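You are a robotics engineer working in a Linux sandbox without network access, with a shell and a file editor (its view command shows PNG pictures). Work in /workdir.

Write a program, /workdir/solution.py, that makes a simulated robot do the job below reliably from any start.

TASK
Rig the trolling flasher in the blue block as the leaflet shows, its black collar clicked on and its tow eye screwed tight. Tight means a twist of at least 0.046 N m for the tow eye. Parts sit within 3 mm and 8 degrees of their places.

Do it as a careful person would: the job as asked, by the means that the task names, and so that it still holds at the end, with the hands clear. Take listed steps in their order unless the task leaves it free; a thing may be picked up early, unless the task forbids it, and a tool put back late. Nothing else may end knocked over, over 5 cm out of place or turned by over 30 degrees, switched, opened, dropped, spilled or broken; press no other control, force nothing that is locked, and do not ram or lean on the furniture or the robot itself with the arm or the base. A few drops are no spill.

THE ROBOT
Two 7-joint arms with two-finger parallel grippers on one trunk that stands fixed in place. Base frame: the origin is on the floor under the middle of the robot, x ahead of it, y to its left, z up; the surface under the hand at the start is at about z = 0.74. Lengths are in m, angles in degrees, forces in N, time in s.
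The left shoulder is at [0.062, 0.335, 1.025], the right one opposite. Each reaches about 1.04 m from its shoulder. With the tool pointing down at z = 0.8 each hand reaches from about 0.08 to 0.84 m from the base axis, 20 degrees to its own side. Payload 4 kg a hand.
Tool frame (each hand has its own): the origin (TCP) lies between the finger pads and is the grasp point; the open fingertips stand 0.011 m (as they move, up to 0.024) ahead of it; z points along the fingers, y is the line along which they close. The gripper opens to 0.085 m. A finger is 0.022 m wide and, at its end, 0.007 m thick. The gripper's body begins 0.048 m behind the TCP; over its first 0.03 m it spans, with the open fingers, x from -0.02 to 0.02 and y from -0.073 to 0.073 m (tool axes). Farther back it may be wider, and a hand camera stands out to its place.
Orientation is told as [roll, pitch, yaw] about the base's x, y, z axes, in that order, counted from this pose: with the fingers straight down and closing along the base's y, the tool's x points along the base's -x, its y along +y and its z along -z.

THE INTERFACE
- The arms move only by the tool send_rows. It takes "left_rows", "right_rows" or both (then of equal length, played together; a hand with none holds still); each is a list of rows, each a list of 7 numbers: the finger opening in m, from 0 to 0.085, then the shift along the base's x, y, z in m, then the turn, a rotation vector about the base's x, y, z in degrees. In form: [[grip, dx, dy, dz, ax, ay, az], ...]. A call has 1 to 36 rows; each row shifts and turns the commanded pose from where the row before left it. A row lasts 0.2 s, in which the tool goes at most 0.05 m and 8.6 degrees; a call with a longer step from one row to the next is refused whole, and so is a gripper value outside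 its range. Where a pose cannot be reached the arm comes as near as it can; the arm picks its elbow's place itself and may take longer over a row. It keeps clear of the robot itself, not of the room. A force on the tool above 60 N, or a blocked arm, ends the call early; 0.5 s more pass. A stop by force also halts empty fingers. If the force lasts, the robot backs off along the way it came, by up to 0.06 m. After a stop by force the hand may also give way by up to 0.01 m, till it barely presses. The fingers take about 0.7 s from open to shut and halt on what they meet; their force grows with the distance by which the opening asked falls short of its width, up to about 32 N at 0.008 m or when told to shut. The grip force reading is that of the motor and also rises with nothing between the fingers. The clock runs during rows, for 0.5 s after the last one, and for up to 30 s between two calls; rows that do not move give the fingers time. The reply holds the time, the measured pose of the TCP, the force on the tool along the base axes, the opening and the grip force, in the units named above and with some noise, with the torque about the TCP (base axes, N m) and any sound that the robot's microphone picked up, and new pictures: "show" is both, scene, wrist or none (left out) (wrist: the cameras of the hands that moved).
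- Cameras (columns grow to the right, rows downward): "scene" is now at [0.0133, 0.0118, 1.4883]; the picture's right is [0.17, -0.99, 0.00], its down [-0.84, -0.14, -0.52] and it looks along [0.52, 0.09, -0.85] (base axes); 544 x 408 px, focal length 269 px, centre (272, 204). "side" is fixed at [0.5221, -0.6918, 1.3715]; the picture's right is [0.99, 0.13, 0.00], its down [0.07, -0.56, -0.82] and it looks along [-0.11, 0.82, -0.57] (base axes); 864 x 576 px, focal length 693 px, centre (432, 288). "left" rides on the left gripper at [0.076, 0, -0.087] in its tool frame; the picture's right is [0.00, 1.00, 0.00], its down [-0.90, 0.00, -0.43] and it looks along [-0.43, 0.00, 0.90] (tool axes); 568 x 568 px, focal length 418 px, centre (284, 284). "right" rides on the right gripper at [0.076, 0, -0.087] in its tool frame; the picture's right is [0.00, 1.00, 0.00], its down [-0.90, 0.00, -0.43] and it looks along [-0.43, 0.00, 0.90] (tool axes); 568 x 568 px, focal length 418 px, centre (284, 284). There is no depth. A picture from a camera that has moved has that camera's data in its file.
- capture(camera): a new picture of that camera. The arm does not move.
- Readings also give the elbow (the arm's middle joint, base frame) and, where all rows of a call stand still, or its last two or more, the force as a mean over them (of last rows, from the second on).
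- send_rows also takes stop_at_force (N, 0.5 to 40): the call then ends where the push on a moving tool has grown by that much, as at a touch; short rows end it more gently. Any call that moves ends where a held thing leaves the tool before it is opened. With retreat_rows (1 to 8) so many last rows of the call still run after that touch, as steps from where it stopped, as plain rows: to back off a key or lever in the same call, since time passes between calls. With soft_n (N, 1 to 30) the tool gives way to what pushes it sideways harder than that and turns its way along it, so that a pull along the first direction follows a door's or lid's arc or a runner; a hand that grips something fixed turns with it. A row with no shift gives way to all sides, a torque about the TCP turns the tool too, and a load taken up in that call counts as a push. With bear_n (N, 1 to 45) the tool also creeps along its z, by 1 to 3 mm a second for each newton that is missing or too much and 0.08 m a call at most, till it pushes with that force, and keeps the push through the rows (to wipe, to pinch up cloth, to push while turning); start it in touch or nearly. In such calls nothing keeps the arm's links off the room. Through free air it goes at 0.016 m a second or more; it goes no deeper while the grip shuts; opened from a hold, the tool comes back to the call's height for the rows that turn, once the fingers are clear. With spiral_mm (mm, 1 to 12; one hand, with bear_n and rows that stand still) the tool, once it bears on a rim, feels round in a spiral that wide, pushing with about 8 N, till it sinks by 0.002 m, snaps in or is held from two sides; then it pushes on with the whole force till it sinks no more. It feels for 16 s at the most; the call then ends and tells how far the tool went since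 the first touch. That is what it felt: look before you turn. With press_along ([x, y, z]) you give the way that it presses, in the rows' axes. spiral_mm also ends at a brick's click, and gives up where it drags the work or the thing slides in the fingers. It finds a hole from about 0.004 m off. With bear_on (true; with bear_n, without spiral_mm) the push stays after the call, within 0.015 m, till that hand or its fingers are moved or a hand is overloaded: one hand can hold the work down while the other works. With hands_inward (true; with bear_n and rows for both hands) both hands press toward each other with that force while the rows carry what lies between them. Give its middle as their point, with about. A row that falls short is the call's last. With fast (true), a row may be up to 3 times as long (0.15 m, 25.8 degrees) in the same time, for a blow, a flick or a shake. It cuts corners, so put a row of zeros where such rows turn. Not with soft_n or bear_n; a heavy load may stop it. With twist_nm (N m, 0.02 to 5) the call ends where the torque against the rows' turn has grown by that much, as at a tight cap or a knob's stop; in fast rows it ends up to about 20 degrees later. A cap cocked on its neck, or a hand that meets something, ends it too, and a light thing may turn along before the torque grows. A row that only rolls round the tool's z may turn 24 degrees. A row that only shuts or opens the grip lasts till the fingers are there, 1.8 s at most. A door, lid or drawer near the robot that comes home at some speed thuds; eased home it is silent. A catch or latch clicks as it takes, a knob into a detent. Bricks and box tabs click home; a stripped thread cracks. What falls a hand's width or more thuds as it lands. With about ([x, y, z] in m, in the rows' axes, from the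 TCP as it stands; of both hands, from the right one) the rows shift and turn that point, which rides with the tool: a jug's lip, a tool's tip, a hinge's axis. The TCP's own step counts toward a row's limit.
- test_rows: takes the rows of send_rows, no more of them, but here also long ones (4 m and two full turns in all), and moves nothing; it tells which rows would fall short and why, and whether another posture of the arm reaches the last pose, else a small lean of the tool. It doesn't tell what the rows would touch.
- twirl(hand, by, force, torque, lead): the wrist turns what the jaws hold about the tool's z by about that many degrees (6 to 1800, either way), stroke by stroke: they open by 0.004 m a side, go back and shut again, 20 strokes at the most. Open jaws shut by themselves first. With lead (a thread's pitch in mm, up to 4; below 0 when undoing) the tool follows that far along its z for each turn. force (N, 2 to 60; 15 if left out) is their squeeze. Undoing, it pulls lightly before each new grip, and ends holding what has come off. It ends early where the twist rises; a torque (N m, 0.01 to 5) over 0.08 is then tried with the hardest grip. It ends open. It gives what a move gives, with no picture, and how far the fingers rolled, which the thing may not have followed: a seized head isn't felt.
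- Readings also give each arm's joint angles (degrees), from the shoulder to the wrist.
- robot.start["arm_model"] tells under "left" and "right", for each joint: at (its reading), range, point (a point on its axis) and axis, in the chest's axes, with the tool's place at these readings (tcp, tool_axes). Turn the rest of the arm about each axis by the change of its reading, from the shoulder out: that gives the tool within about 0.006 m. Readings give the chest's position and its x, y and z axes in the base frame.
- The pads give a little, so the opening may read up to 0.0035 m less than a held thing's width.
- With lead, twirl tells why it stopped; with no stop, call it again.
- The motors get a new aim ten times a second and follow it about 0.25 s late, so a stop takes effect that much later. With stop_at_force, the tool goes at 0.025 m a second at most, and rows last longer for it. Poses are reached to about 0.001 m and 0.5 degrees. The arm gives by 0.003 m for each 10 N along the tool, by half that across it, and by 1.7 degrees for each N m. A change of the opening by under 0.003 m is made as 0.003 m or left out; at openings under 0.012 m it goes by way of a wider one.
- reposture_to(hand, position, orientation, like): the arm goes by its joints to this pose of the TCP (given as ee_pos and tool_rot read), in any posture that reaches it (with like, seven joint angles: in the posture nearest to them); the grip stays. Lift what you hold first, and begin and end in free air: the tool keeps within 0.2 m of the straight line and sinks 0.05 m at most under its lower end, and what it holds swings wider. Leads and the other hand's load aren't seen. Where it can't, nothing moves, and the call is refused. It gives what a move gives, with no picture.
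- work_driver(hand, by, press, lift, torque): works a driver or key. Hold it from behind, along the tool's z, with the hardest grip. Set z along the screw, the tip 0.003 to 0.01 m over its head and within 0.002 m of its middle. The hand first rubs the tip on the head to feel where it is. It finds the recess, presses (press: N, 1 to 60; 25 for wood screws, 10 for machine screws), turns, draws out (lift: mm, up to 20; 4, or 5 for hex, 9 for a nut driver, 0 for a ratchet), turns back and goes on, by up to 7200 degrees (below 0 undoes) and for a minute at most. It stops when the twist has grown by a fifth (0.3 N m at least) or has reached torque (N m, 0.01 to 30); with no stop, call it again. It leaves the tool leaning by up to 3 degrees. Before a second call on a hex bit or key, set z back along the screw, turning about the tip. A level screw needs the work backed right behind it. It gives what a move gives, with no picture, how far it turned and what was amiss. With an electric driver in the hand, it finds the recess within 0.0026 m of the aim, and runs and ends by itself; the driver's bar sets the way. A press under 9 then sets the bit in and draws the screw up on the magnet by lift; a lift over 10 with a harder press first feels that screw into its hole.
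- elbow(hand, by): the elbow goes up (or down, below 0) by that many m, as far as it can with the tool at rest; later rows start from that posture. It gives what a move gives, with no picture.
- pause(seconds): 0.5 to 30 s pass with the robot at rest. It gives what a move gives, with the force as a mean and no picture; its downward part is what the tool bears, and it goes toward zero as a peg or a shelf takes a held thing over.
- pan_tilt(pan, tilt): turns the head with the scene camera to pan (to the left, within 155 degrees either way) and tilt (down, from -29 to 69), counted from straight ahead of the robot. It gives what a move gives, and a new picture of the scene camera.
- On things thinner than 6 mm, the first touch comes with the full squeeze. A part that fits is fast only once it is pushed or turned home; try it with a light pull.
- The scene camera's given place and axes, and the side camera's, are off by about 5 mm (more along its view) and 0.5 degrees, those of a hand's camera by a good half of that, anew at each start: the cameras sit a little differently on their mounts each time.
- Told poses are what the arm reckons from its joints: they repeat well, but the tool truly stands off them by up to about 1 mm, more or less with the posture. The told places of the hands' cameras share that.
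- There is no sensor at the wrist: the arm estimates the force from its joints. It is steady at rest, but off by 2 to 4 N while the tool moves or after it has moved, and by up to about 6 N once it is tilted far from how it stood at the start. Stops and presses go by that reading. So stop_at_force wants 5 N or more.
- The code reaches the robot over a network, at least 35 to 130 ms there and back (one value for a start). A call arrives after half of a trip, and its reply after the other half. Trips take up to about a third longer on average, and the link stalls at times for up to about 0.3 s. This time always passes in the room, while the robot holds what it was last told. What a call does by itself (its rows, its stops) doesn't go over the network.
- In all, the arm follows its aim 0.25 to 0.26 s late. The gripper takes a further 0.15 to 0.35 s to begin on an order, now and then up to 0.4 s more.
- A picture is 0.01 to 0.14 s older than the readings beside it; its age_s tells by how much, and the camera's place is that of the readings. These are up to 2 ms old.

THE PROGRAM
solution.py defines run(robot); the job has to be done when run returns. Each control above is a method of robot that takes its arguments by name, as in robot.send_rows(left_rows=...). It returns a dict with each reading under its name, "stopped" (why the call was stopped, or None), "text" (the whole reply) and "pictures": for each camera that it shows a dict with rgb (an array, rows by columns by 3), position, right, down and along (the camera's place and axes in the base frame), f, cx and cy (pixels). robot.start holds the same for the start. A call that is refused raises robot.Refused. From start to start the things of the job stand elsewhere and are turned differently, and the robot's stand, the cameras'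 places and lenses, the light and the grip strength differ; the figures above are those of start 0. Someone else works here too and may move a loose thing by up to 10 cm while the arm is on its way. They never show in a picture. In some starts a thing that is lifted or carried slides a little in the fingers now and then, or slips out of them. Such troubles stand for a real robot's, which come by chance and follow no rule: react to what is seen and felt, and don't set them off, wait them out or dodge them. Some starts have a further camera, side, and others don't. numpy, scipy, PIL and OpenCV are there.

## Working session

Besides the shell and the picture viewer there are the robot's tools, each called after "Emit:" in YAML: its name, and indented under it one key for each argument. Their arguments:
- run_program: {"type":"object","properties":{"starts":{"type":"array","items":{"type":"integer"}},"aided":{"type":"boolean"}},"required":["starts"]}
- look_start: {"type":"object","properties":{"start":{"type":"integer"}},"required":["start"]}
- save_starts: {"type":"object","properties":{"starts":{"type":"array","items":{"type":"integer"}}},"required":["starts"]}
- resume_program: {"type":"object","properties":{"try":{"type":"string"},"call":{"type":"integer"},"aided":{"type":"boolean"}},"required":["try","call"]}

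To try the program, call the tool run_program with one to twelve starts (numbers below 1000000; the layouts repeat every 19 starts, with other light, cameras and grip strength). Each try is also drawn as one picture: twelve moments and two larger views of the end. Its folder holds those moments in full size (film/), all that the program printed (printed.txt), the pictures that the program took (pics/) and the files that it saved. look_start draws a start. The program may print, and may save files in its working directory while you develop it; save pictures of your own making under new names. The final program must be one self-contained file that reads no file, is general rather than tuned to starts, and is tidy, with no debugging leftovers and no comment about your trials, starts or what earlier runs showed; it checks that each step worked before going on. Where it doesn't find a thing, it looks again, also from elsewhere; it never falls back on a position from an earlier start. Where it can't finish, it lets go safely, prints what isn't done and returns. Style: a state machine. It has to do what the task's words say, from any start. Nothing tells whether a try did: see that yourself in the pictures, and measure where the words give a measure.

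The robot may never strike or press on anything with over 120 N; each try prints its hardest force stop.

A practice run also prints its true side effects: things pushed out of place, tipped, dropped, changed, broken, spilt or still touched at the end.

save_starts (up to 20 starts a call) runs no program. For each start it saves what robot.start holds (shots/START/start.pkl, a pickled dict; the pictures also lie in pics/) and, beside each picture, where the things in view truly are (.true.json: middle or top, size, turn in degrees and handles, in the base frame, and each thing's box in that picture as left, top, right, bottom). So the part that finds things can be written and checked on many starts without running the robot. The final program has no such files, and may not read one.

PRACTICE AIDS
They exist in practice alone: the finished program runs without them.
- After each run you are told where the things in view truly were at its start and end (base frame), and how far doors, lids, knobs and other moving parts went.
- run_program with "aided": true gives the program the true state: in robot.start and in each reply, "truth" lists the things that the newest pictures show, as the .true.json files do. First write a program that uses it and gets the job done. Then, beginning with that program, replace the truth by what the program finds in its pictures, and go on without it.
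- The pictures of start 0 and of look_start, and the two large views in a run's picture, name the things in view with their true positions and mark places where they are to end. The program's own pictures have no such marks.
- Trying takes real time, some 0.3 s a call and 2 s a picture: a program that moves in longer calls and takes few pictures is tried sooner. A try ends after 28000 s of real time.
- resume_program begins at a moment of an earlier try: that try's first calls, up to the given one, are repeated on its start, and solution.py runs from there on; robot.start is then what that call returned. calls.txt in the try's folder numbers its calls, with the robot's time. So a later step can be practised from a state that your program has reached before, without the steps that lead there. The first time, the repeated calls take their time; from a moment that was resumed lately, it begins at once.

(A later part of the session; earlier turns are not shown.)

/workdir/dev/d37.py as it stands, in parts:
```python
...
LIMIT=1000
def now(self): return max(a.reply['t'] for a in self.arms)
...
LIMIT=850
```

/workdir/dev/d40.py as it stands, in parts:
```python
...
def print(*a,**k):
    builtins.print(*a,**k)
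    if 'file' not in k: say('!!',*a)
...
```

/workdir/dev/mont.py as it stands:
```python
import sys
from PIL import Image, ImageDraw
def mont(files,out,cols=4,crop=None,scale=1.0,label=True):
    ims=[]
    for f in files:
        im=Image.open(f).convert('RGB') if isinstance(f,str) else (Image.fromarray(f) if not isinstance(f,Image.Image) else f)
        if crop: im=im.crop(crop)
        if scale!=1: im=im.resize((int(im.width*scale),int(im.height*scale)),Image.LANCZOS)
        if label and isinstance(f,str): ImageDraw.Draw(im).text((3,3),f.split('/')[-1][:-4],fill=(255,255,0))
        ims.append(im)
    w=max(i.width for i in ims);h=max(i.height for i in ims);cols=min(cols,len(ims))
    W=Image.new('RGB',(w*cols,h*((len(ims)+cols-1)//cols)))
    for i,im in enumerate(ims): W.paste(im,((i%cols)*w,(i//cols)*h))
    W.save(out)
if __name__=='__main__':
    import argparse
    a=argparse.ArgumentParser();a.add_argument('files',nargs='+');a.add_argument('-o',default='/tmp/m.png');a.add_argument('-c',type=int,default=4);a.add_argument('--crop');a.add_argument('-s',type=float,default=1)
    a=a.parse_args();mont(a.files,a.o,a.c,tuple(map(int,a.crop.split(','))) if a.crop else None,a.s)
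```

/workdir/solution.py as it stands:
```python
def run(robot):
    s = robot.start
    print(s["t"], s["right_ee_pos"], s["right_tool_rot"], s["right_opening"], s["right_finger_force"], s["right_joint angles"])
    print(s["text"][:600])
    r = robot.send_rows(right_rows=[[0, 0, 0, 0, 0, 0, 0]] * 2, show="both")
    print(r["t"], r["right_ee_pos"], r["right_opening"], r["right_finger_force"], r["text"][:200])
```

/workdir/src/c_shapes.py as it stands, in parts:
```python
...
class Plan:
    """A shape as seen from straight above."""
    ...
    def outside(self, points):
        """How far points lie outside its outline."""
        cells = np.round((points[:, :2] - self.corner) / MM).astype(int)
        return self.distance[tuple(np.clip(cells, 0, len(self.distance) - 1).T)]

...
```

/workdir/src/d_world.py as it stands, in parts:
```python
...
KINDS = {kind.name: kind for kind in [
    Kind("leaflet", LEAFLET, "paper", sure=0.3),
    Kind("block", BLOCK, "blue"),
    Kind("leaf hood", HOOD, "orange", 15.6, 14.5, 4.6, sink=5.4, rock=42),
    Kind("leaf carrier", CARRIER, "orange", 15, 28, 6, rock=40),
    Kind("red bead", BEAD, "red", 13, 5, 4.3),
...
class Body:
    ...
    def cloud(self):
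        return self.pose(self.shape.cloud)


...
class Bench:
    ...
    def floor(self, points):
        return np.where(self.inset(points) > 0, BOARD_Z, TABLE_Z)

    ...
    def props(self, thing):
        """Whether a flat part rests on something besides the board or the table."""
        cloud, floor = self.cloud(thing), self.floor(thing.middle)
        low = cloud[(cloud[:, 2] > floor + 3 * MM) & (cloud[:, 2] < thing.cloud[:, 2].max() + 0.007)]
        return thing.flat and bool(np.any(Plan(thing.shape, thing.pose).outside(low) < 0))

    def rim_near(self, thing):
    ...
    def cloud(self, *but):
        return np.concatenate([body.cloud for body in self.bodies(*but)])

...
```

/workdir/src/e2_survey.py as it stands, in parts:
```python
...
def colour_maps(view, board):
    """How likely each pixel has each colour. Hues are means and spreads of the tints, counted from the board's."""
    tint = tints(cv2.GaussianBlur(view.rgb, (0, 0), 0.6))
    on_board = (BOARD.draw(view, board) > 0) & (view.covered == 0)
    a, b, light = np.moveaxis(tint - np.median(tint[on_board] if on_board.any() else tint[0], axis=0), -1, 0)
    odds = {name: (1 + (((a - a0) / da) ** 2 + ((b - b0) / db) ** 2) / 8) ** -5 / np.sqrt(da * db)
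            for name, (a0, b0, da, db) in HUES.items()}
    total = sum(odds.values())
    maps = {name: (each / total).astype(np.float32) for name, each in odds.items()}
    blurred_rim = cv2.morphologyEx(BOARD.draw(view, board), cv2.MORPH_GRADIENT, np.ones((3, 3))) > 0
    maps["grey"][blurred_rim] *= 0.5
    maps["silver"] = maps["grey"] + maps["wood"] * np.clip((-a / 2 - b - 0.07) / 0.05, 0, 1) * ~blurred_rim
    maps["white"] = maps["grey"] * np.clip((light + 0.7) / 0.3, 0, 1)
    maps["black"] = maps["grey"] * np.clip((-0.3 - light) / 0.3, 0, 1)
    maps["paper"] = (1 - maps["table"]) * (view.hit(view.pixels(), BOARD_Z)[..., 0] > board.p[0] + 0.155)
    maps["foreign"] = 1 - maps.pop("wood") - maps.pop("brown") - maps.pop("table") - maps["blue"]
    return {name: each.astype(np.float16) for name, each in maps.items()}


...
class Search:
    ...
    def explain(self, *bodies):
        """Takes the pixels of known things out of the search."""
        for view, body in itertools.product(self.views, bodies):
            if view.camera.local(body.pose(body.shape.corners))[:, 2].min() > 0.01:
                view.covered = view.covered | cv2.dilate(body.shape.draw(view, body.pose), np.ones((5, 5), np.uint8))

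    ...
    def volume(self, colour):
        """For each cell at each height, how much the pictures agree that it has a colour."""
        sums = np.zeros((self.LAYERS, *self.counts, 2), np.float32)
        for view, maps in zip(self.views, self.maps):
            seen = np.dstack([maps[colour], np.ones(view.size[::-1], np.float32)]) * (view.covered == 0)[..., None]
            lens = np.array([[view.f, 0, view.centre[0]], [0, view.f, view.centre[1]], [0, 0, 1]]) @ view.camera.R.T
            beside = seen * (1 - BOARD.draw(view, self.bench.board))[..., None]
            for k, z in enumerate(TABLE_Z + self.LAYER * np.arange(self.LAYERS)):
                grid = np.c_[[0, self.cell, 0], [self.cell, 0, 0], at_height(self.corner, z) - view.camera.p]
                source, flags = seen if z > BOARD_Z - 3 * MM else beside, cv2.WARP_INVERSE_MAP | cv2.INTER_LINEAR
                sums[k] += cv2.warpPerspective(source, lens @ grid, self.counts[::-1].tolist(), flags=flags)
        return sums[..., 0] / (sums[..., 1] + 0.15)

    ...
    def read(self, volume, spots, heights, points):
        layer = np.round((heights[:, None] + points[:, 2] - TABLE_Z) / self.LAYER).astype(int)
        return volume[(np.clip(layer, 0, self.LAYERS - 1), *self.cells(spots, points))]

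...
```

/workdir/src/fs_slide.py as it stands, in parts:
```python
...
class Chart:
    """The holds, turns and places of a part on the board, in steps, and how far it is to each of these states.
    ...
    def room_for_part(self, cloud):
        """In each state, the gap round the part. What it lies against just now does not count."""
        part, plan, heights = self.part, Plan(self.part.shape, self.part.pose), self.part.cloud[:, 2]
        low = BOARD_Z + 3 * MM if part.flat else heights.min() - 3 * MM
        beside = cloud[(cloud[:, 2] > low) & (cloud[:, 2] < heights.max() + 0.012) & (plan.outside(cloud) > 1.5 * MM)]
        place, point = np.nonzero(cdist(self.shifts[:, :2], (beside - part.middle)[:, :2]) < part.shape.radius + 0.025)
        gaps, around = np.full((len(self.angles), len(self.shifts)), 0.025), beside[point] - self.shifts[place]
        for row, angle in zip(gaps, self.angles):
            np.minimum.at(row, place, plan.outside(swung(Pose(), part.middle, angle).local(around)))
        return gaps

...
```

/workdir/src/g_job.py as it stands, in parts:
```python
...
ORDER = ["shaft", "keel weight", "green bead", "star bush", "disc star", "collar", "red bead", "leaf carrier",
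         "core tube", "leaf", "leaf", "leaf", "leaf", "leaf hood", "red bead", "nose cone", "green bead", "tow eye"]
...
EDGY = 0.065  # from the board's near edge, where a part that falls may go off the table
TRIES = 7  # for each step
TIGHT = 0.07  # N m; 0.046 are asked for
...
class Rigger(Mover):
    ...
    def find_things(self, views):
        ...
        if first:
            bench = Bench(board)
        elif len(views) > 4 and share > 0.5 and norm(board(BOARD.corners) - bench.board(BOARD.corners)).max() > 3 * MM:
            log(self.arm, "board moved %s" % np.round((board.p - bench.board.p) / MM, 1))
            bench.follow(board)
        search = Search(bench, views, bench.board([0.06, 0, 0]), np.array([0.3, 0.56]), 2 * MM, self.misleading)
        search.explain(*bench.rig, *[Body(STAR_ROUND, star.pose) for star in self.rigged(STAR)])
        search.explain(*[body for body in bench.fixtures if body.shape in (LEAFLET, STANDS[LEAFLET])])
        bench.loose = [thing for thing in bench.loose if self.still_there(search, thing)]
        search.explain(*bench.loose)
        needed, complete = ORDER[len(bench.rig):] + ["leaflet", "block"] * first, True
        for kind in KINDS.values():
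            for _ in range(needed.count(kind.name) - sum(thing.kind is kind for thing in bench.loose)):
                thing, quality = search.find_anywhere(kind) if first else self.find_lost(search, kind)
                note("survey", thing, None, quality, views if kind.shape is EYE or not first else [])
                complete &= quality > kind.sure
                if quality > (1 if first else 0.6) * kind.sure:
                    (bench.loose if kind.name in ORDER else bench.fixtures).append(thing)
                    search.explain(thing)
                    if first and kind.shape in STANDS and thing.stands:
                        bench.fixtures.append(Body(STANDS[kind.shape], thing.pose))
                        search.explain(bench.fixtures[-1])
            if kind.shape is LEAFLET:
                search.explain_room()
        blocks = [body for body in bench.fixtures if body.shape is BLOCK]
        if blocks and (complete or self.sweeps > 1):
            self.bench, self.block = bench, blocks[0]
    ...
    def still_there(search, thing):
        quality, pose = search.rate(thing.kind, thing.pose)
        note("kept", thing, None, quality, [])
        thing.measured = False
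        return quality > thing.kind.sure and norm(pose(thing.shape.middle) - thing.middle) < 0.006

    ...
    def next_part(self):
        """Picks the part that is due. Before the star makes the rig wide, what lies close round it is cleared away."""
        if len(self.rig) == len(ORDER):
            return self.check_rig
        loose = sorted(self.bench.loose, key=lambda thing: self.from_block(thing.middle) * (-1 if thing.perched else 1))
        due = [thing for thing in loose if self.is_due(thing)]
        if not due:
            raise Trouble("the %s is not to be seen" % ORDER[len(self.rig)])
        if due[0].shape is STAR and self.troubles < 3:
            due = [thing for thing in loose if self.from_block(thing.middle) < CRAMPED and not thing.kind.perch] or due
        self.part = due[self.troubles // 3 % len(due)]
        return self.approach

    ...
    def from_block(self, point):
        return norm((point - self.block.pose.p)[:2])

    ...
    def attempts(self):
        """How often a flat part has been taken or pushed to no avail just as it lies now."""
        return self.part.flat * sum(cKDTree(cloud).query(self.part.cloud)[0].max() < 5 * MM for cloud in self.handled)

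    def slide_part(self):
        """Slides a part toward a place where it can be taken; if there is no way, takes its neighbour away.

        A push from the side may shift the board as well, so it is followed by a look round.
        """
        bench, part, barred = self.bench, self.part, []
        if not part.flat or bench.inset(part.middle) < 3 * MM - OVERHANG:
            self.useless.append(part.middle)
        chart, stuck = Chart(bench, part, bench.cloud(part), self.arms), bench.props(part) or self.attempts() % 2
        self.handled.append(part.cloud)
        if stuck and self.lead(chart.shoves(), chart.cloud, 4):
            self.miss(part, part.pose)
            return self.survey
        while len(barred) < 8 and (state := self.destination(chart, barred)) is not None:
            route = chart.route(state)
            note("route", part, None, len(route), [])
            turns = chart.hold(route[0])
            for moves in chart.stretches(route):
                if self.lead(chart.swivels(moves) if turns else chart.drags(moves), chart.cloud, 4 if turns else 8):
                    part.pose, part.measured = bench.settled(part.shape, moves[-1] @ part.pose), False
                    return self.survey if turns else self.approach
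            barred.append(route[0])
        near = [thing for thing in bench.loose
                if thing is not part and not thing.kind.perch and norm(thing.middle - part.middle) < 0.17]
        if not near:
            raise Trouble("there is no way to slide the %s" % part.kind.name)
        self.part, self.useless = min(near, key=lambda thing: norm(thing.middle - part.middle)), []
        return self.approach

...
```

Emit:
resume_program:
  try: "041_start142"
  call: 304

```text
start 142: the program ran to its end; ended at 778 s after 1 calls; force stops 0; side effects: fl leaf4 is still touched; picture: runs/044_start142/film.png
truly, at the start (base frame, m): keel weight middle [0.4, -0.181, 0.766], turned 133.0 degrees; green rig bead middle [0.443, 0.121, 0.763], turned 105.0 degrees; star bush middle [0.432, 0.325, 0.767], turned -100.0 degrees; disc star middle [0.59, 0.25, 0.779], turned -90.0 degrees; red rig bead middle [0.495, 0.156, 0.763], turned 49.0 degrees; leaf carrier middle [0.583, 0.13, 0.775], turned -109.0 degrees; core tube middle [0.625, -0.165, 0.783], turned -90.0 degrees; rotor leaf middle [0.611, -0.225, 0.804], turned 0.0 degrees; rotor leaf middle [0.611, -0.27, 0.804], turned 0.0 degrees; rotor leaf middle [0.611, -0.315, 0.804], turned 0.0 degrees; rotor leaf middle [0.611, -0.36, 0.804], turned 0.0 degrees; leaf hood middle [0.522, -0.332, 0.767], turned -133.0 degrees; red rig bead middle [0.697, -0.216, 0.745], turned -178.0 degrees; nose cone middle [0.44, -0.26, 0.765], turned -90.0 degrees; green rig bead middle [0.647, -0.318, 0.763], turned -73.0 degrees; flasher shaft middle [0.5, -0.026, 0.772], turned 0.0 degrees
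truly, at the end (base frame, m): keel weight middle [0.575, -0.04, 0.795], turned 111.0 degrees; star bush middle [0.574, -0.041, 0.822], turned -122.0 degrees; disc star middle [0.573, -0.04, 0.821], turned -89.0 degrees; leaf carrier middle [0.573, -0.041, 0.857], turned -179.0 degrees; core tube middle [0.572, -0.041, 0.9], turned -90.0 degrees; rotor leaf middle [0.611, -0.225, 0.804], turned 0.0 degrees; rotor leaf middle [0.611, -0.27, 0.804], turned 0.0 degrees; rotor leaf middle [0.611, -0.315, 0.804], turned 0.0 degrees; rotor leaf middle [0.591, -0.077, 1.026], turned -90.0 degrees; leaf hood middle [0.522, -0.332, 0.767], turned -133.0 degrees; red rig bead middle [0.697, -0.216, 0.745], turned -178.0 degrees; nose cone middle [0.44, -0.26, 0.766], turned -90.0 degrees; flasher shaft middle [0.573, -0.04, 0.873], turned 90.0 degrees; star collar middle [0.574, -0.041, 0.826], turned 17.0 degrees; tow eye middle [0.443, 0.078, 0.77], turned -174.0 degrees; rigging block middle [0.575, -0.04, 0.77], turned -90.0 degrees
777.4 [0.5904, -0.0766, 1.0741] [-1.2, -7.2, 90.1] 0.0012 27.6 [22.8, 36.7, 1.8, 49.8, -7.3, 89.7, -111.7]
t: 777.4
left_ee_pos: [0.4762, 0.3289, 1.3796]
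left_tool_rot: [-0.3, 33.1, 179.9]
left_force: [1.2, -1.0, 1.0]
left_moment: [0.11, 0.17, 0.19]
left_opening: 0.0396
left_finger_force: 0.1
left_joint angles: [8.7, -0.3, 8.4, 52.3, 0.4, 94.9, -0.1]
left_elbow: [0.0589, 0.3358, 1.4459]
right_ee_pos: [0.5904, -0.0766, 1.0741]
right_tool_rot: [-1.2, -7.2, 90.1]
right_force: [0.6, -2.5, -0.1]
right_moment: [0.48, 0.09, -0.03]
right_opening: 0.0012
right_finger_force: 27.6
right_joint angles: [22.8, 36.7, 1.8, 49.8, -7.3, 89.7, -111.7]
right_elbow: [0.294, -0.2369, 1.3621]
chest position: [-0.0, 0.000
778.4 [0.5905, -0.0767, 1.0738] 0.0012 27.5 t: 778.4
left_ee_pos: [0.4762, 0.3289, 1.3796]
left_tool_rot: [-0.3, 33.1, 179.9]
left_force: [1.4, -0.7, 1.0]
left_mean force: [1.38, -0.93, 0.92]
left_moment: [0.06, 0.21, 0.16]
left_opening: 0.0396
```

```bash
cd /workdir; cp dev/bak/final_041.py solution.py; d=runs/041_start142/pics; python3 dev/mont.py $d/585_right.png $d/599_right.png $d/618_right.png $d/623_right.png $d/626_right.png $d/640_right.png $d/673_right.png $d/706_right.png $d/718_right.png $d/749_right.png $d/779_right.png $d/814_right.png -c 4 -s 0.8
```

```text
(no output)
```

View /tmp/m.png

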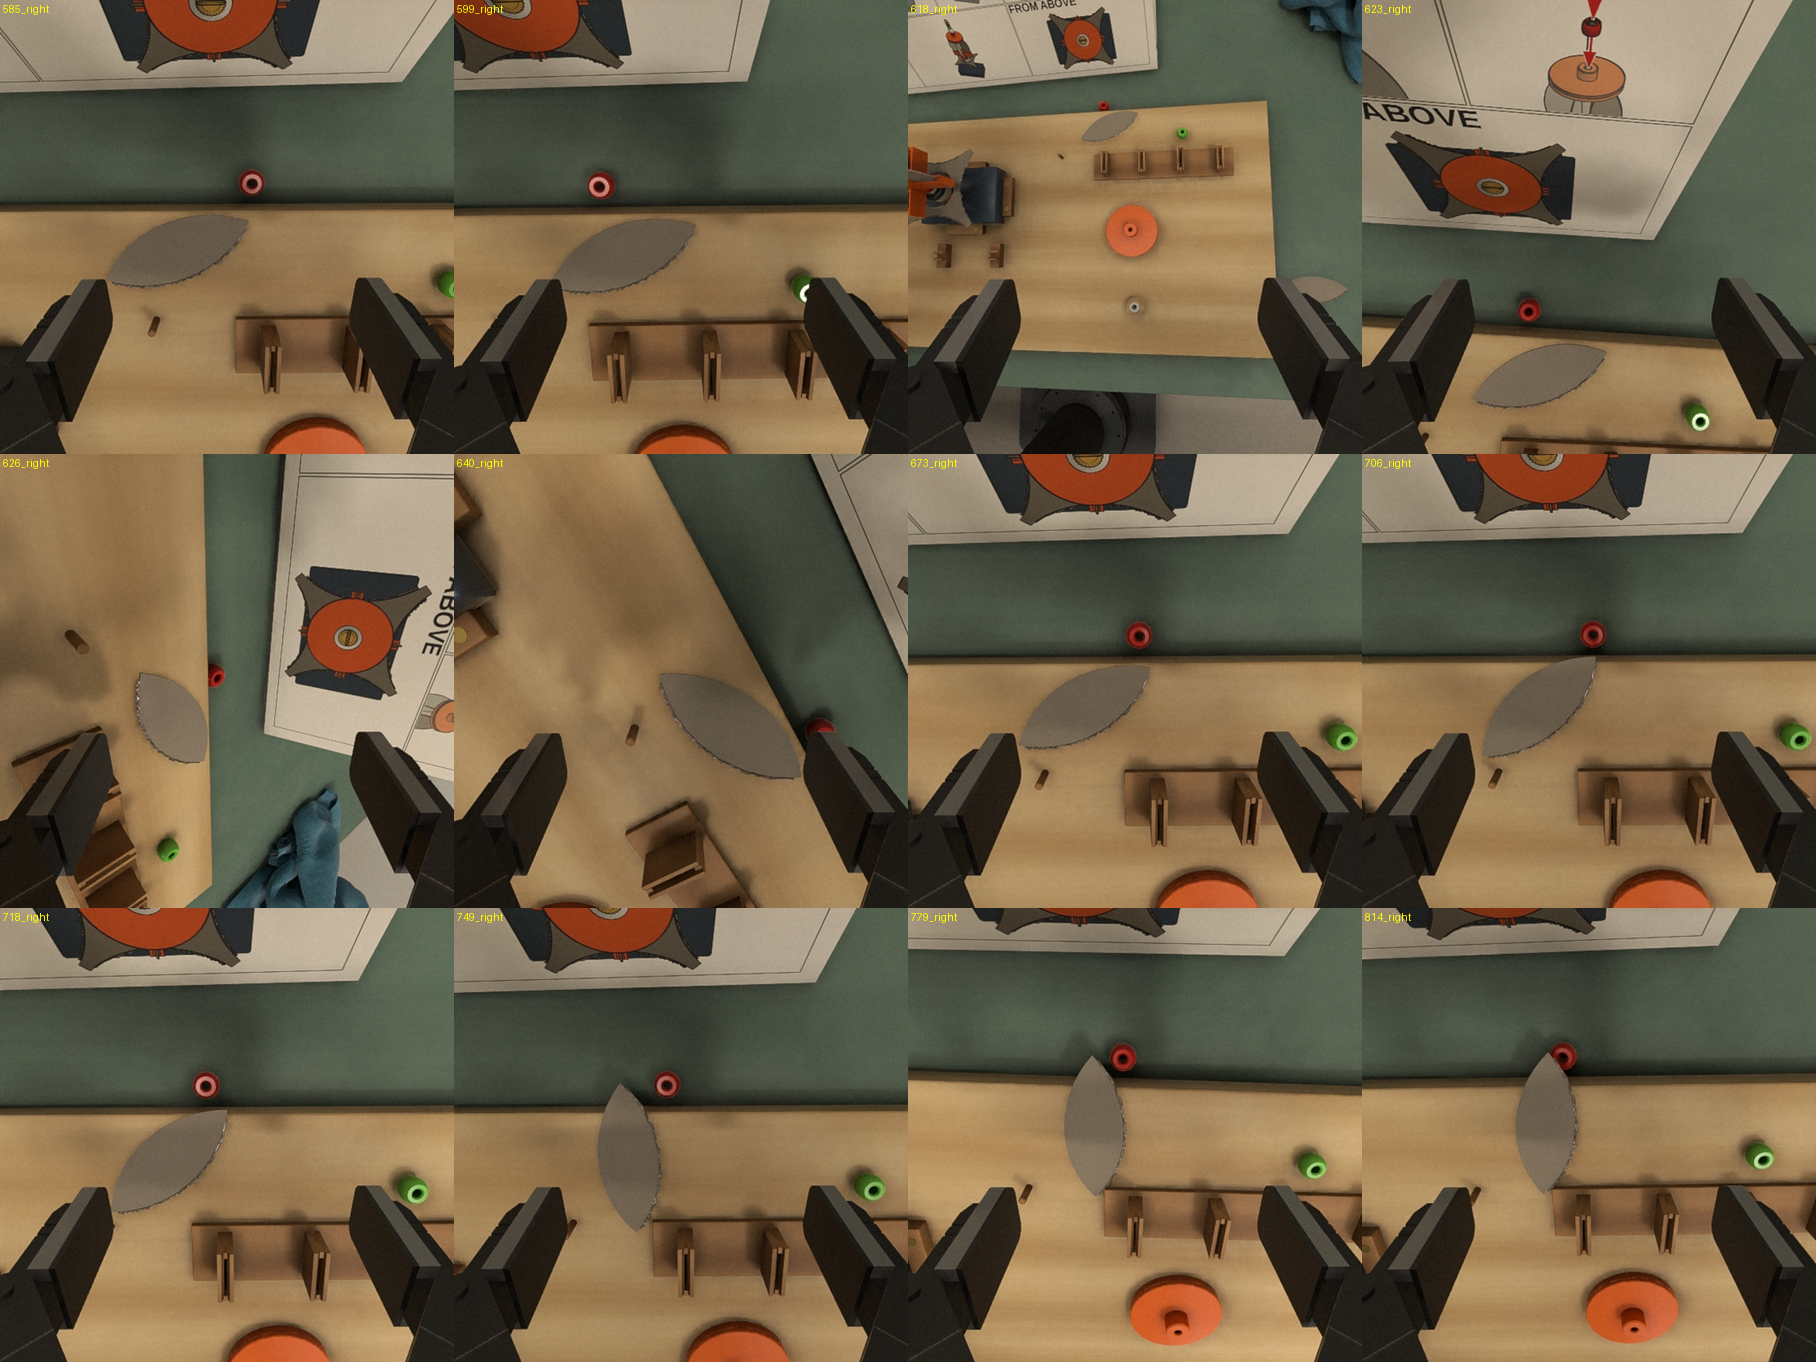

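```bash
cd /workdir; cat dev/d37.py; cat mk.sh; sed -n 1030,1117p src/g_job.py; ls dev/*.py | tr '\n' ' '; cat dev/kinflat.py | head -70
```

```text
import builtins
def print(*a,**k):
    builtins.print(*a,**k)
    if 'file' not in k: say('!!',*a)
def run(robot):
    robot=Counted(robot)
    if RESUME:
        robot.n=int(RESUME[-7:-3]);job,state=load_state(RESUME,robot);job.get_bearings=state
    else: job=Rigger(robot)
    try: job.run()
    except SystemExit: pass
    except Exception:
        import traceback;print(traceback.format_exc()[-900:])

LIMIT=1000
def now(self): return max(a.reply['t'] for a in self.arms)
def is_due(self,thing): return thing.kind.name==self.todo[0]
def advance(self,why):
    print('EXPERIMENT',self.todo[0],why,'t',now(self));self.todo=self.todo[1:];self.dropped=False
    self.troubles=self.handlings=0;self.misleading=[];self.useless=[];self.trails={}
def next_part(self):
    if not hasattr(self,'todo'):
        self.rng=np.random.default_rng(int(abs(self.bench.board.p[0])*1e6));self.dropped=False
        self.todo=['leaf','disc star','leaf','leaf','leaf'] if self.rng.random()<.6 else ['disc star','leaf','leaf','leaf','leaf']
        self.shaft=Thing(KINDS['shaft'],self.block.pose)
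    if self.troubles>=4:
        k=self.todo[0];advance(self,'GIVEN UP');self.todo=[x for x in self.todo if x!=k]
    if not self.todo or now(self)>LIMIT and not self.dropped or now(self)>LIMIT+250: return self.finish
    due=sorted([t for t in self.bench.loose if self.is_due(t)],key=lambda t:(t.perched,-self.from_block(t.middle)))
    if not due or self.dropped and len(due)<ORDER.count(self.todo[0]): raise Trouble('not to be seen')
    if self.dropped and due[0].perched: advance(self,'fell back');return self.next_part
    self.part=due[0]
    return self.approach
def place(self):
    if not (self.grasp.final and self.is_due(self.part)): return self.lay_aside()
    arm=self.arm
    note('held',Thing(self.part.kind,arm.held),None,0,[arm.look().in_hand()])
    if self.dropped:
        advance(self,'RECOVERED')
        if not self.todo or not self.is_due(self.part) or now(self)>LIMIT: return self.give_back
    r=self.rng.uniform
    off=[r(-.1,.025),r(.02,.17),0] if self.part.shape is LEAF else [r(-.09,.02),r(-.13,-.03),0]
    self.leave(arm);self.go(arm,arm.aim.shifted(off))
    self.dropped=True;print('DROP',self.part.kind.name,np.round(off,3),'t',now(self))
    arm.load=None
    arm.set_grip(arm.width+.008,rest=3);arm.slide(UP*.02,step=.01);arm.set_grip(0,rest=3)
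    arm.lost=arm.pose@arm.held
    raise Trouble('dropped on purpose')
def give_back(self):
    st=self.put_back()
    if st==self.set_down: self.set_down()
    self.part.fallen=self.part.fallen and st==self.set_down
    return self.next_part
Rigger.place=place;Rigger.next_part=next_part;Rigger.is_due=is_due;Rigger.give_back=give_back
_ck=checkpoint
def checkpoint(job,state):
    _ck(job,state)
    if now(job)>LIMIT+400: raise SystemExit
LIMIT=850
#!/bin/bash
# usage: mk.sh [UNTIL] [RESUME file]
cd /workdir
(cat src/*.py dev/dbg.py; echo "UNTIL=${1:-99};RESUME='${2:+/workdir/$2}'"; cat ${DRIVE:-dev/drive.py}) > solution.py
python3 -c "exec(open('/workdir/solution.py').read())"
        for _, arm, poses in sorted(options, key=lambda option: option[0]):
            if self.reaches(arm, *poses):
                arm.set_grip(opening, rest=3)
                if self.go(arm, poses[0], poses[1:]):
                    self.arm = arm
                    return poses
        raise Trouble("there is no way to the rig")

    def turn_square(self):
        """Lines the rotor up with the star, or else the star, which takes the rotor along, with the block."""
        star, carrier = self.rigged(STAR)[0], self.rigged(CARRIER)[0]
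        apart = wrap(carrier.pose.yaw - star.pose.yaw, 90)
        if abs(apart) > 5:
            return self.lead_round(carrier, 1.2 * apart)
        return self.lead_round(star, wrap(self.askew(star) + apart / 2, 90))

    def lead_round(self, part, askew):
        """Takes an arm of the star or of the carrier loosely between the fingers and leads it round the shaft."""
        self.part, ways = part, []
        first, radius, height, gap = (45, 0.054, 0, 0.014) if part.shape is STAR else (0, 0.031, 0.012, 0.009)
        sides = part.pose.yaw + first + np.arange(0, 360, 90)
        for az, share, tilt in itertools.product(sides, (1, 0.5, 0.3), (THREAD_TILT, 62)):
            spot = part.pose.p + UP * height - radius * heading(az)
            start = pinching(spot, hand(az, tilt), pinch_point(gap, 6 * MM, tilt))
            angle = -share * askew - 2 * np.sign(askew)
            arc = [swung(start, part.pose.p, each) for each in np.linspace(0, angle, int(abs(angle) / 2) + 2)]
            outside = [pose.shifted(0.6 * self.way_out(pose)) for pose in (start, arc[-1])]
            ways.append((4 / share + tilt / 10, [outside[0], *arc, outside[1]]))
        _, start, *arc, _ = self.easiest(ways, gap + 0.012)
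        arm = self.arm
        if arm.move(start, step=0.005, stop_at_force=8):
            arm.set_grip(gap, rest=4)
            arm.move(*arc, rest=2)
            log(arm, "swung %.0f" % wrap(arc[-1].yaw - start.yaw))
            arm.set_grip(gap + 0.012, rest=3)
        arm.slide(0.6 * self.way_out(arm.aim), step=0.012)
        return self.check_rig

    # ------------------------------------------------------------ troubles and the end

    def lay_aside(self):
        return self.put_back if self.part.kind.perch else self.set_down

    def recover(self):
        """Gets clear. A part in the fingers is tried again, at times with a new grip; a lost one is looked for."""
        arm, part = self.arm, self.part
        if not arm:
            return self.survey if self.block else self.look_for_board
        arm.take_stock()
        over_shaft = arm.lost and self.shaft and self.from_block(arm.lost(part.shape.middle)) < 0.03
        if arm.lost:
            self.miss(part, arm.lost)
            part.pose = arm.lost
        if not arm.load:
            arm.lost = None
            arm.set_grip(max(arm.grip, spread_for(arm.width)), rest=3)
        self.leave(arm)
        if arm.load:
            return self.place() if self.troubles % 3 and part.shape is not STAR else self.lay_aside()
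        if len(self.rig) == len(ORDER):
            return self.check_rig
        if over_shaft and self.is_due(part) and self.side is not None:
            return {EYE: self.feel_for_eye, LEAF: self.check_slot}.get(part.shape, self.check_shaft)
        return self.survey

    def finish(self):
        """Puts down what is held, takes the hands away and tells what is left undone."""
        for step in (lambda: self.lay_aside()(), self.set_down, self.let_down):
            with contextlib.suppress(*self.setbacks):
                if self.arm and self.arm.load:
                    self.leave(self.arm)
                    step()
        for arm in self.arms:
            with contextlib.suppress(*self.setbacks):
                self.park(arm)
        left = ORDER[len(self.rig):] + ["clicking the collar on"] * (bool(self.rigged(COLLAR)) and not self.clicked)
        left += ["setting the star and the rotor square"] * (not self.square)
        left += ["standing the shaft plumb"] * (not self.plumb)
        print("Not done: %s." % ", ".join(left) if left else "The flasher is rigged.")

    def let_down(self):
        """Lowers what is held onto whatever is below, and lets go."""
        self.lower(self.arm.pose.p[2] - TABLE_Z, step=0.004)
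        self.let_go(self.arm.pose @ self.arm.held)


def run(robot):
    Rigger(robot).run()
dev/brief.py dev/collect.py dev/d20.py dev/d21.py dev/d23.py dev/d24.py dev/d25.py dev/d27.py dev/d32.py dev/d33.py dev/d34.py dev/d37.py dev/d38.py dev/d39.py dev/d40.py dev/dbg.py dev/drawb.py dev/drive.py dev/e1.py dev/e2.py dev/e3.py dev/e4.py dev/e5.py dev/e6.py dev/e7.py dev/ends.py dev/env.py dev/head.py dev/kd.py dev/kin.py dev/kinchart.py dev/kinflat.py dev/kinhem.py dev/kinlib.py dev/kinsim.py dev/lib0.py dev/mont.py dev/mv.py dev/replan.py dev/seq.py dev/show.py dev/slog.py dev/strip.py dev/sub.py dev/tboard2.py dev/tcarry.py dev/tclose.py dev/teye.py dev/teye2.py dev/tflat.py dev/tgrasp.py dev/theld.py dev/theld_new.py dev/tlean.py dev/tmem.py dev/tmount.py dev/tops.py dev/tplumb.py dev/tplumb2.py dev/tr.py dev/tresurvey.py dev/tri.py dev/trotor.py dev/trotor2.py dev/trotor3.py dev/tstar.py dev/tsurvey.py dev/v0.py """kinflat.py leaf|star|shaft|steep|base seeds... : planner test for a dropped flat part"""
exec(open('/workdir/dev/replan.py').read().split('if __name__')[0])
what=sys.argv[1]
def forward(job,n):
    while len(job.rig)<n:
        due=sorted([t for t in job.bench.loose if job.is_due(t)],key=lambda t:-job.from_block(t.middle))[0];job.part=due
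        if due.shape is SHAFT: due.pose=Pose(job.block.pose(UP*(BLOCK.height-TAB_DEPTH)),job.block.pose.R);job.shaft=due
        elif due.shape is LEAF: due.slot=len(job.rigged(LEAF));due.pose=job.leaf_seat(due.slot)
        else: due.pose=Pose(job.shaft.pose(UP*job.seat_height()),job.block.pose.R)
        job.count_in()
for seed in map(int,sys.argv[2:]):
    rng=np.random.default_rng(seed);r,job=make(seed%19);b=job.bench
    forward(job,{'star':4,'shaft':0}.get(what,12));n0=len(job.rig)
    part=sorted([t for t in b.loose if job.is_due(t)],key=lambda t:-job.from_block(t.middle))[0];src=part.middle;part.fallen=True
    for _ in range(9999):
        s=rng.uniform(0,1)**2;xy=src*(1-s)+job.block.pose.p*s+np.r_[rng.normal(0,.04,2),0];z=BOARD_Z
        R={'leaf':spin(rng.uniform(0,360))@pitch(90)@spin(rng.choice([90,-90])),'star':spin(rng.uniform(0,90)),'shaft':spin(rng.normal(-90,25))@pitch(91)@spin(90+rng.uniform(-42,42)),
           'steep':spin(rng.uniform(0,360))@turn([rng.uniform(-.7,.7),0,0])@pitch(rng.uniform(40,140)),'base':spin(rng.normal(0,5)+rng.choice([0,180]))@pitch(90)@spin(rng.choice([90,-90]))}[what]
        if what=='base': xy=src+[rng.normal(0,.008),rng.choice([-.0225,.0225]),0];z+=.006
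        part.pose=part.shape.resting(R,xy,z);c=b.cloud(part);c=c[c[:,2]>BOARD_Z+.0085*(what=='base')]
        if b.inset(xy)>.012 and cKDTree(c).query(part.cloud)[0].min()>(.002 if what=='base' else .005) and job.from_block(xy)>.07: break
    job.part=part;job.arm=job.arms[0];print(seed,'n=%d'%n0,end=' ');play(job,job.approach)
```

```bash
cd /workdir; python3 - <<'EOF'
import sys
sys.path.insert(0,'/workdir/dev'); from sub import sub
sub('e2_survey.py','''** -5 / np.sqrt(da * db)''','''** -5 / (da * db) ** 0.5''')
sub('e2_survey.py','''(each / total).astype(np.float32) for''','''each / total for''')
sub('e2_survey.py','''        sums = np.zeros((self.LAYERS, *self.counts, 2), np.float32)
''','''        sums = np.tile(np.float32([0, 0.15]), (self.LAYERS, *self.counts, 1))
''')
sub('e2_survey.py','''sums[..., 0] / (sums[..., 1] + 0.15)''','''sums[..., 0] / sums[..., 1]''')
sub('d_world.py','''        cloud, floor = self.cloud(thing), self.floor(thing.middle)
        low = cloud[(cloud[:, 2] > floor + 3 * MM) & (cloud[:, 2] < thing.cloud[:, 2].max() + 0.007)]
        return thing.flat and bool(np.any(Plan(thing.shape, thing.pose).outside(low) < 0))
''','''        cloud, floor, top = self.cloud(thing), self.floor(thing.middle), thing.cloud[:, 2].max()
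        low = cloud[(cloud[:, 2] > floor + 3 * MM) & (cloud[:, 2] < top + 0.007)]
        overlap = 0 if top > floor + 3 * MM else 2.5 * MM
        return thing.flat and bool(np.any(Plan(thing.shape, thing.pose).outside(low) < -overlap))

    def pile(self, thing):
        """A thing and the flat parts that it overlaps."""
        plan = Plan(thing.shape, thing.pose)
        return [thing, *[each for each in self.loose if each.flat and plan.outside(each.cloud).min() < 2 * MM]]
''')
sub('fs_slide.py','''        low = BOARD_Z + 3 * MM if part.flat else''','''        low = BOARD_Z - 1.5 * MM if part.flat else''')
sub('g_job.py','''        chart, stuck = Chart(bench, part, bench.cloud(part), self.arms), bench.props(part) or self.attempts() % 2
''','''        chart = Chart(bench, part, bench.cloud(*bench.pile(part)), self.arms)
        stuck = bench.props(part) or self.attempts() % 2
''')
sub('g_job.py','''        bench.loose = [thing for thing in bench.loose if self.still_there(search, thing)]
        search.explain(*bench.loose)
        needed, complete = ORDER[len(bench.rig):] + ["leaflet", "block"] * first, True
        for kind in KINDS.values():
            for _ in range(needed.count(kind.name) - sum(thing.kind is kind for thing in bench.loose)):
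''','''        kept, found = [thing for thing in bench.loose if self.still_there(search, thing)], []
        search.explain(*kept)
        needed, complete, bench.loose = ORDER[len(bench.rig):] + ["leaflet", "block"] * first, True, kept
        for kind in KINDS.values():
            for _ in range(needed.count(kind.name) - sum(thing.kind is kind for thing in kept)):
''')
sub('g_job.py','''                    (bench.loose if kind.name in ORDER else bench.fixtures).append(thing)
''','''                    (found if kind.name in ORDER else bench.fixtures).append(thing)
                    bench.loose = found + kept
''')
sub('g_job.py','''        """Picks the part that is due. Before the star makes the rig wide, what lies close round it is cleared away."""
''','''        """Picks the part that is due. Before the star makes the rig wide, what lies close round it is cleared away.

        Leaves come from the rack first. Of fallen ones the newest is taken, as it may lie on the others.
        """
''')
sub('g_job.py','''        loose = sorted(self.bench.loose, key=lambda thing: self.from_block(thing.middle) * (-1 if thing.perched else 1))
''','''        loose = sorted(self.bench.loose,
                       key=lambda thing: self.from_block(thing.middle) * (-1 if thing.perched else not thing.flat))
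''')
sub('g_job.py','TRIES = 7 ','TRIES = 10 ')
EOF
python3 dev/strip.py; python3 dev/tmem.py 041 138; python3 -c "import numpy;print(numpy.__version__)"; (timeout 250 python3 dev/kinflat.py leaf 1 2 3 4 5 > /tmp/k1 2>&1 & timeout 250 python3 dev/kinflat.py base 1 2 3 > /tmp/k2 2>&1; wait); cut -c1-260 /tmp/k1 /tmp/k2
```

```text
unused in edges 571 {'eye'}
unused in edges 593 {'eye'}
undefined set()
2975 lines; 0 over 120; 35 dropped
import         now   95 MB peak   96 MB  cpu 0.6
mounts         now  103 MB peak  139 MB  cpu 1.3
board          now  104 MB peak  139 MB  cpu 1.3
views          now  134 MB peak  139 MB  cpu 1.4
True
survey         now  137 MB peak  288 MB  cpu 39.7
leaf hood [ 0.31  -0.225  0.766]; leaf carrier [0.552 0.189 0.776]; red bead [ 0.287 -0.027  0.763]; red bead [ 0.471 -0.174  0.762]; green bead [ 0.541 -0.021  0.763]; green bead [0.288 0.336 0.763]; disc star [0.489 0.351 0.777]; shaft [0.398 0.074 0.773]; star bush [0.395 0.415 0.767]; collar [0.332 0.29  0.762]; keel weight [0.356 0.167 0.768]; core tube [ 0.524 -0.064  0.782]; leaf [ 0.509 -0.17   0.804]; leaf [ 0.51  -0.124  0.803]; leaf [ 0.509 -0.259  0.804]; leaf [ 0.509 -0.215  0.804]; tow eye [0.327 0.013 0.764]; nose cone [ 0.339 -0.159  0.765]; 2.3.5
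1 n=12 36s leaf at [ 0.05  -0.104  0.   ] az 57 lean 89: <turn 5> touch r(-87,0) -> [ 0.05 -0.1 ] az 89 (8s) <drag 21> touch r(-30,0) -> [ 0.02 -0.3 ] az 89 (7s) <drag 6> touch r(-29,0) -> [ 0.02 -0.35] az 89 (7s) <drag 6> touch r(-29,0) -> [ 0.02 -0.4 ] az 89
2 n=12 61s leaf at [ 0.128 -0.092  0.   ] az 38 lean 89: <turn 8> touch r(-106,0) -> [ 0.13 -0.09] az 99 (9s) <drag 3> touch r(-29,0) -> [ 0.13 -0.11] az 99 (8s) <turn 7> touch r(134,0) -> [ 0.13 -0.11] az 149 (14s) <turn 5> touch r(-175,0) -> [ 0.13 -0.11] az
3 n=12 17s leaf at [-0.027 -0.167  0.   ] az -150 lean 89: <drag 16> touch r(0,0) -> [-0.03 -0.32] az -150 (4s) <turn 14> touch r(-5,0) -> [-0.03 -0.32] az 89 (4s) <drag 9> touch r(-59,0) -> [-0.03 -0.4 ] az 89 (4s) shut r(-90,3) in 1.0 r(-90,-68) shut r(179,-
4 n=12 18s leaf at [ 0.079 -0.097  0.   ] az -176 lean 89: <drag 5> touch r(0,0) -> [ 0.12 -0.1 ] az -176 (6s) <drag 6> touch r(0,0) -> [ 0.17 -0.1 ] az -175 (6s) shut r(3,11) in 1.0 r(-90,-59) shut r(0,-8) in 1.0 r(0,-8) 
5 n=12 31s leaf at [ 0.031 -0.134  0.   ] az -72 lean 89: <drag 2> touch r(0,0) -> [ 0.02 -0.13] az -72 (6s) <turn 13> touch l(-107,0) -> [ 0.02 -0.13] az 179 (6s) <drag 11> touch r(0,0) -> [ 0.12 -0.14] az 179 (6s) <drag 6> touch r(0,0) -> [ 0.17 -0.14] az 17
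1 n=12 40s leaf at [ 0.074 -0.208  0.006] az 2 lean 89: <drag 8> touch r(0,12) -> [ 0.   -0.23] az 2 (9s) <turn 11> touch r(37,0) -> [ 0.   -0.23] az 89 (7s) <drag 13> touch r(59,0) -> [ 0.   -0.35] az 89 (8s) <drag 6> touch r(59,0) -> [ 0.  -0.4] az 89 (6s) s
2 n=12 12s leaf at [ 0.07  -0.208  0.006] az 178 lean 89: <drag 6> touch r(0,12) -> [ 0.12 -0.21] az 178 (8s) shut r(178,-9) in 1.0 r(88,80) shut r(-1,-8) in 1.0 r(0,-8) 
3 n=12 43s leaf at [ 0.07  -0.208  0.006] az -1 lean 89: <drag 7> touch r(0,0) -> [ 0.01 -0.23] az -1 (10s) <drag 2> touch r(0,0) -> [ 0.   -0.24] az -1 (6s) <turn 11> touch r(33,0) -> [ 0.   -0.24] az 89 (7s) <drag 12> touch r(60,0) -> [ 0.   -0.35] az 89 (8s
```

```bash
cd /workdir; python3 - <<'EOF'
s=open('dev/d37.py').read()
s=s.replace("['leaf','disc star','leaf','leaf','leaf'] if self.rng.random()<.6 else ['disc star','leaf','leaf','leaf','leaf']","['leaf']*4")
s=s.replace("self.troubles>=4","self.troubles>=6")
s=s.replace("off=[r(-.1,.025),r(.02,.17),0]","off=[r(-.04,.015),r(.0,.2),r(0,.1)]")
s=s.replace("LIMIT=850","LIMIT=480")
s=s.replace("now(self)>LIMIT+250","now(self)>LIMIT+350").replace("now(job)>LIMIT+400","now(job)>LIMIT+450")
open('dev/d41.py','w').write(s)
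EOF
cp solution.py dev/bak/final_045pre.py; DRIVE=dev/d41.py ./mk.sh
```

```text
(no output)
```

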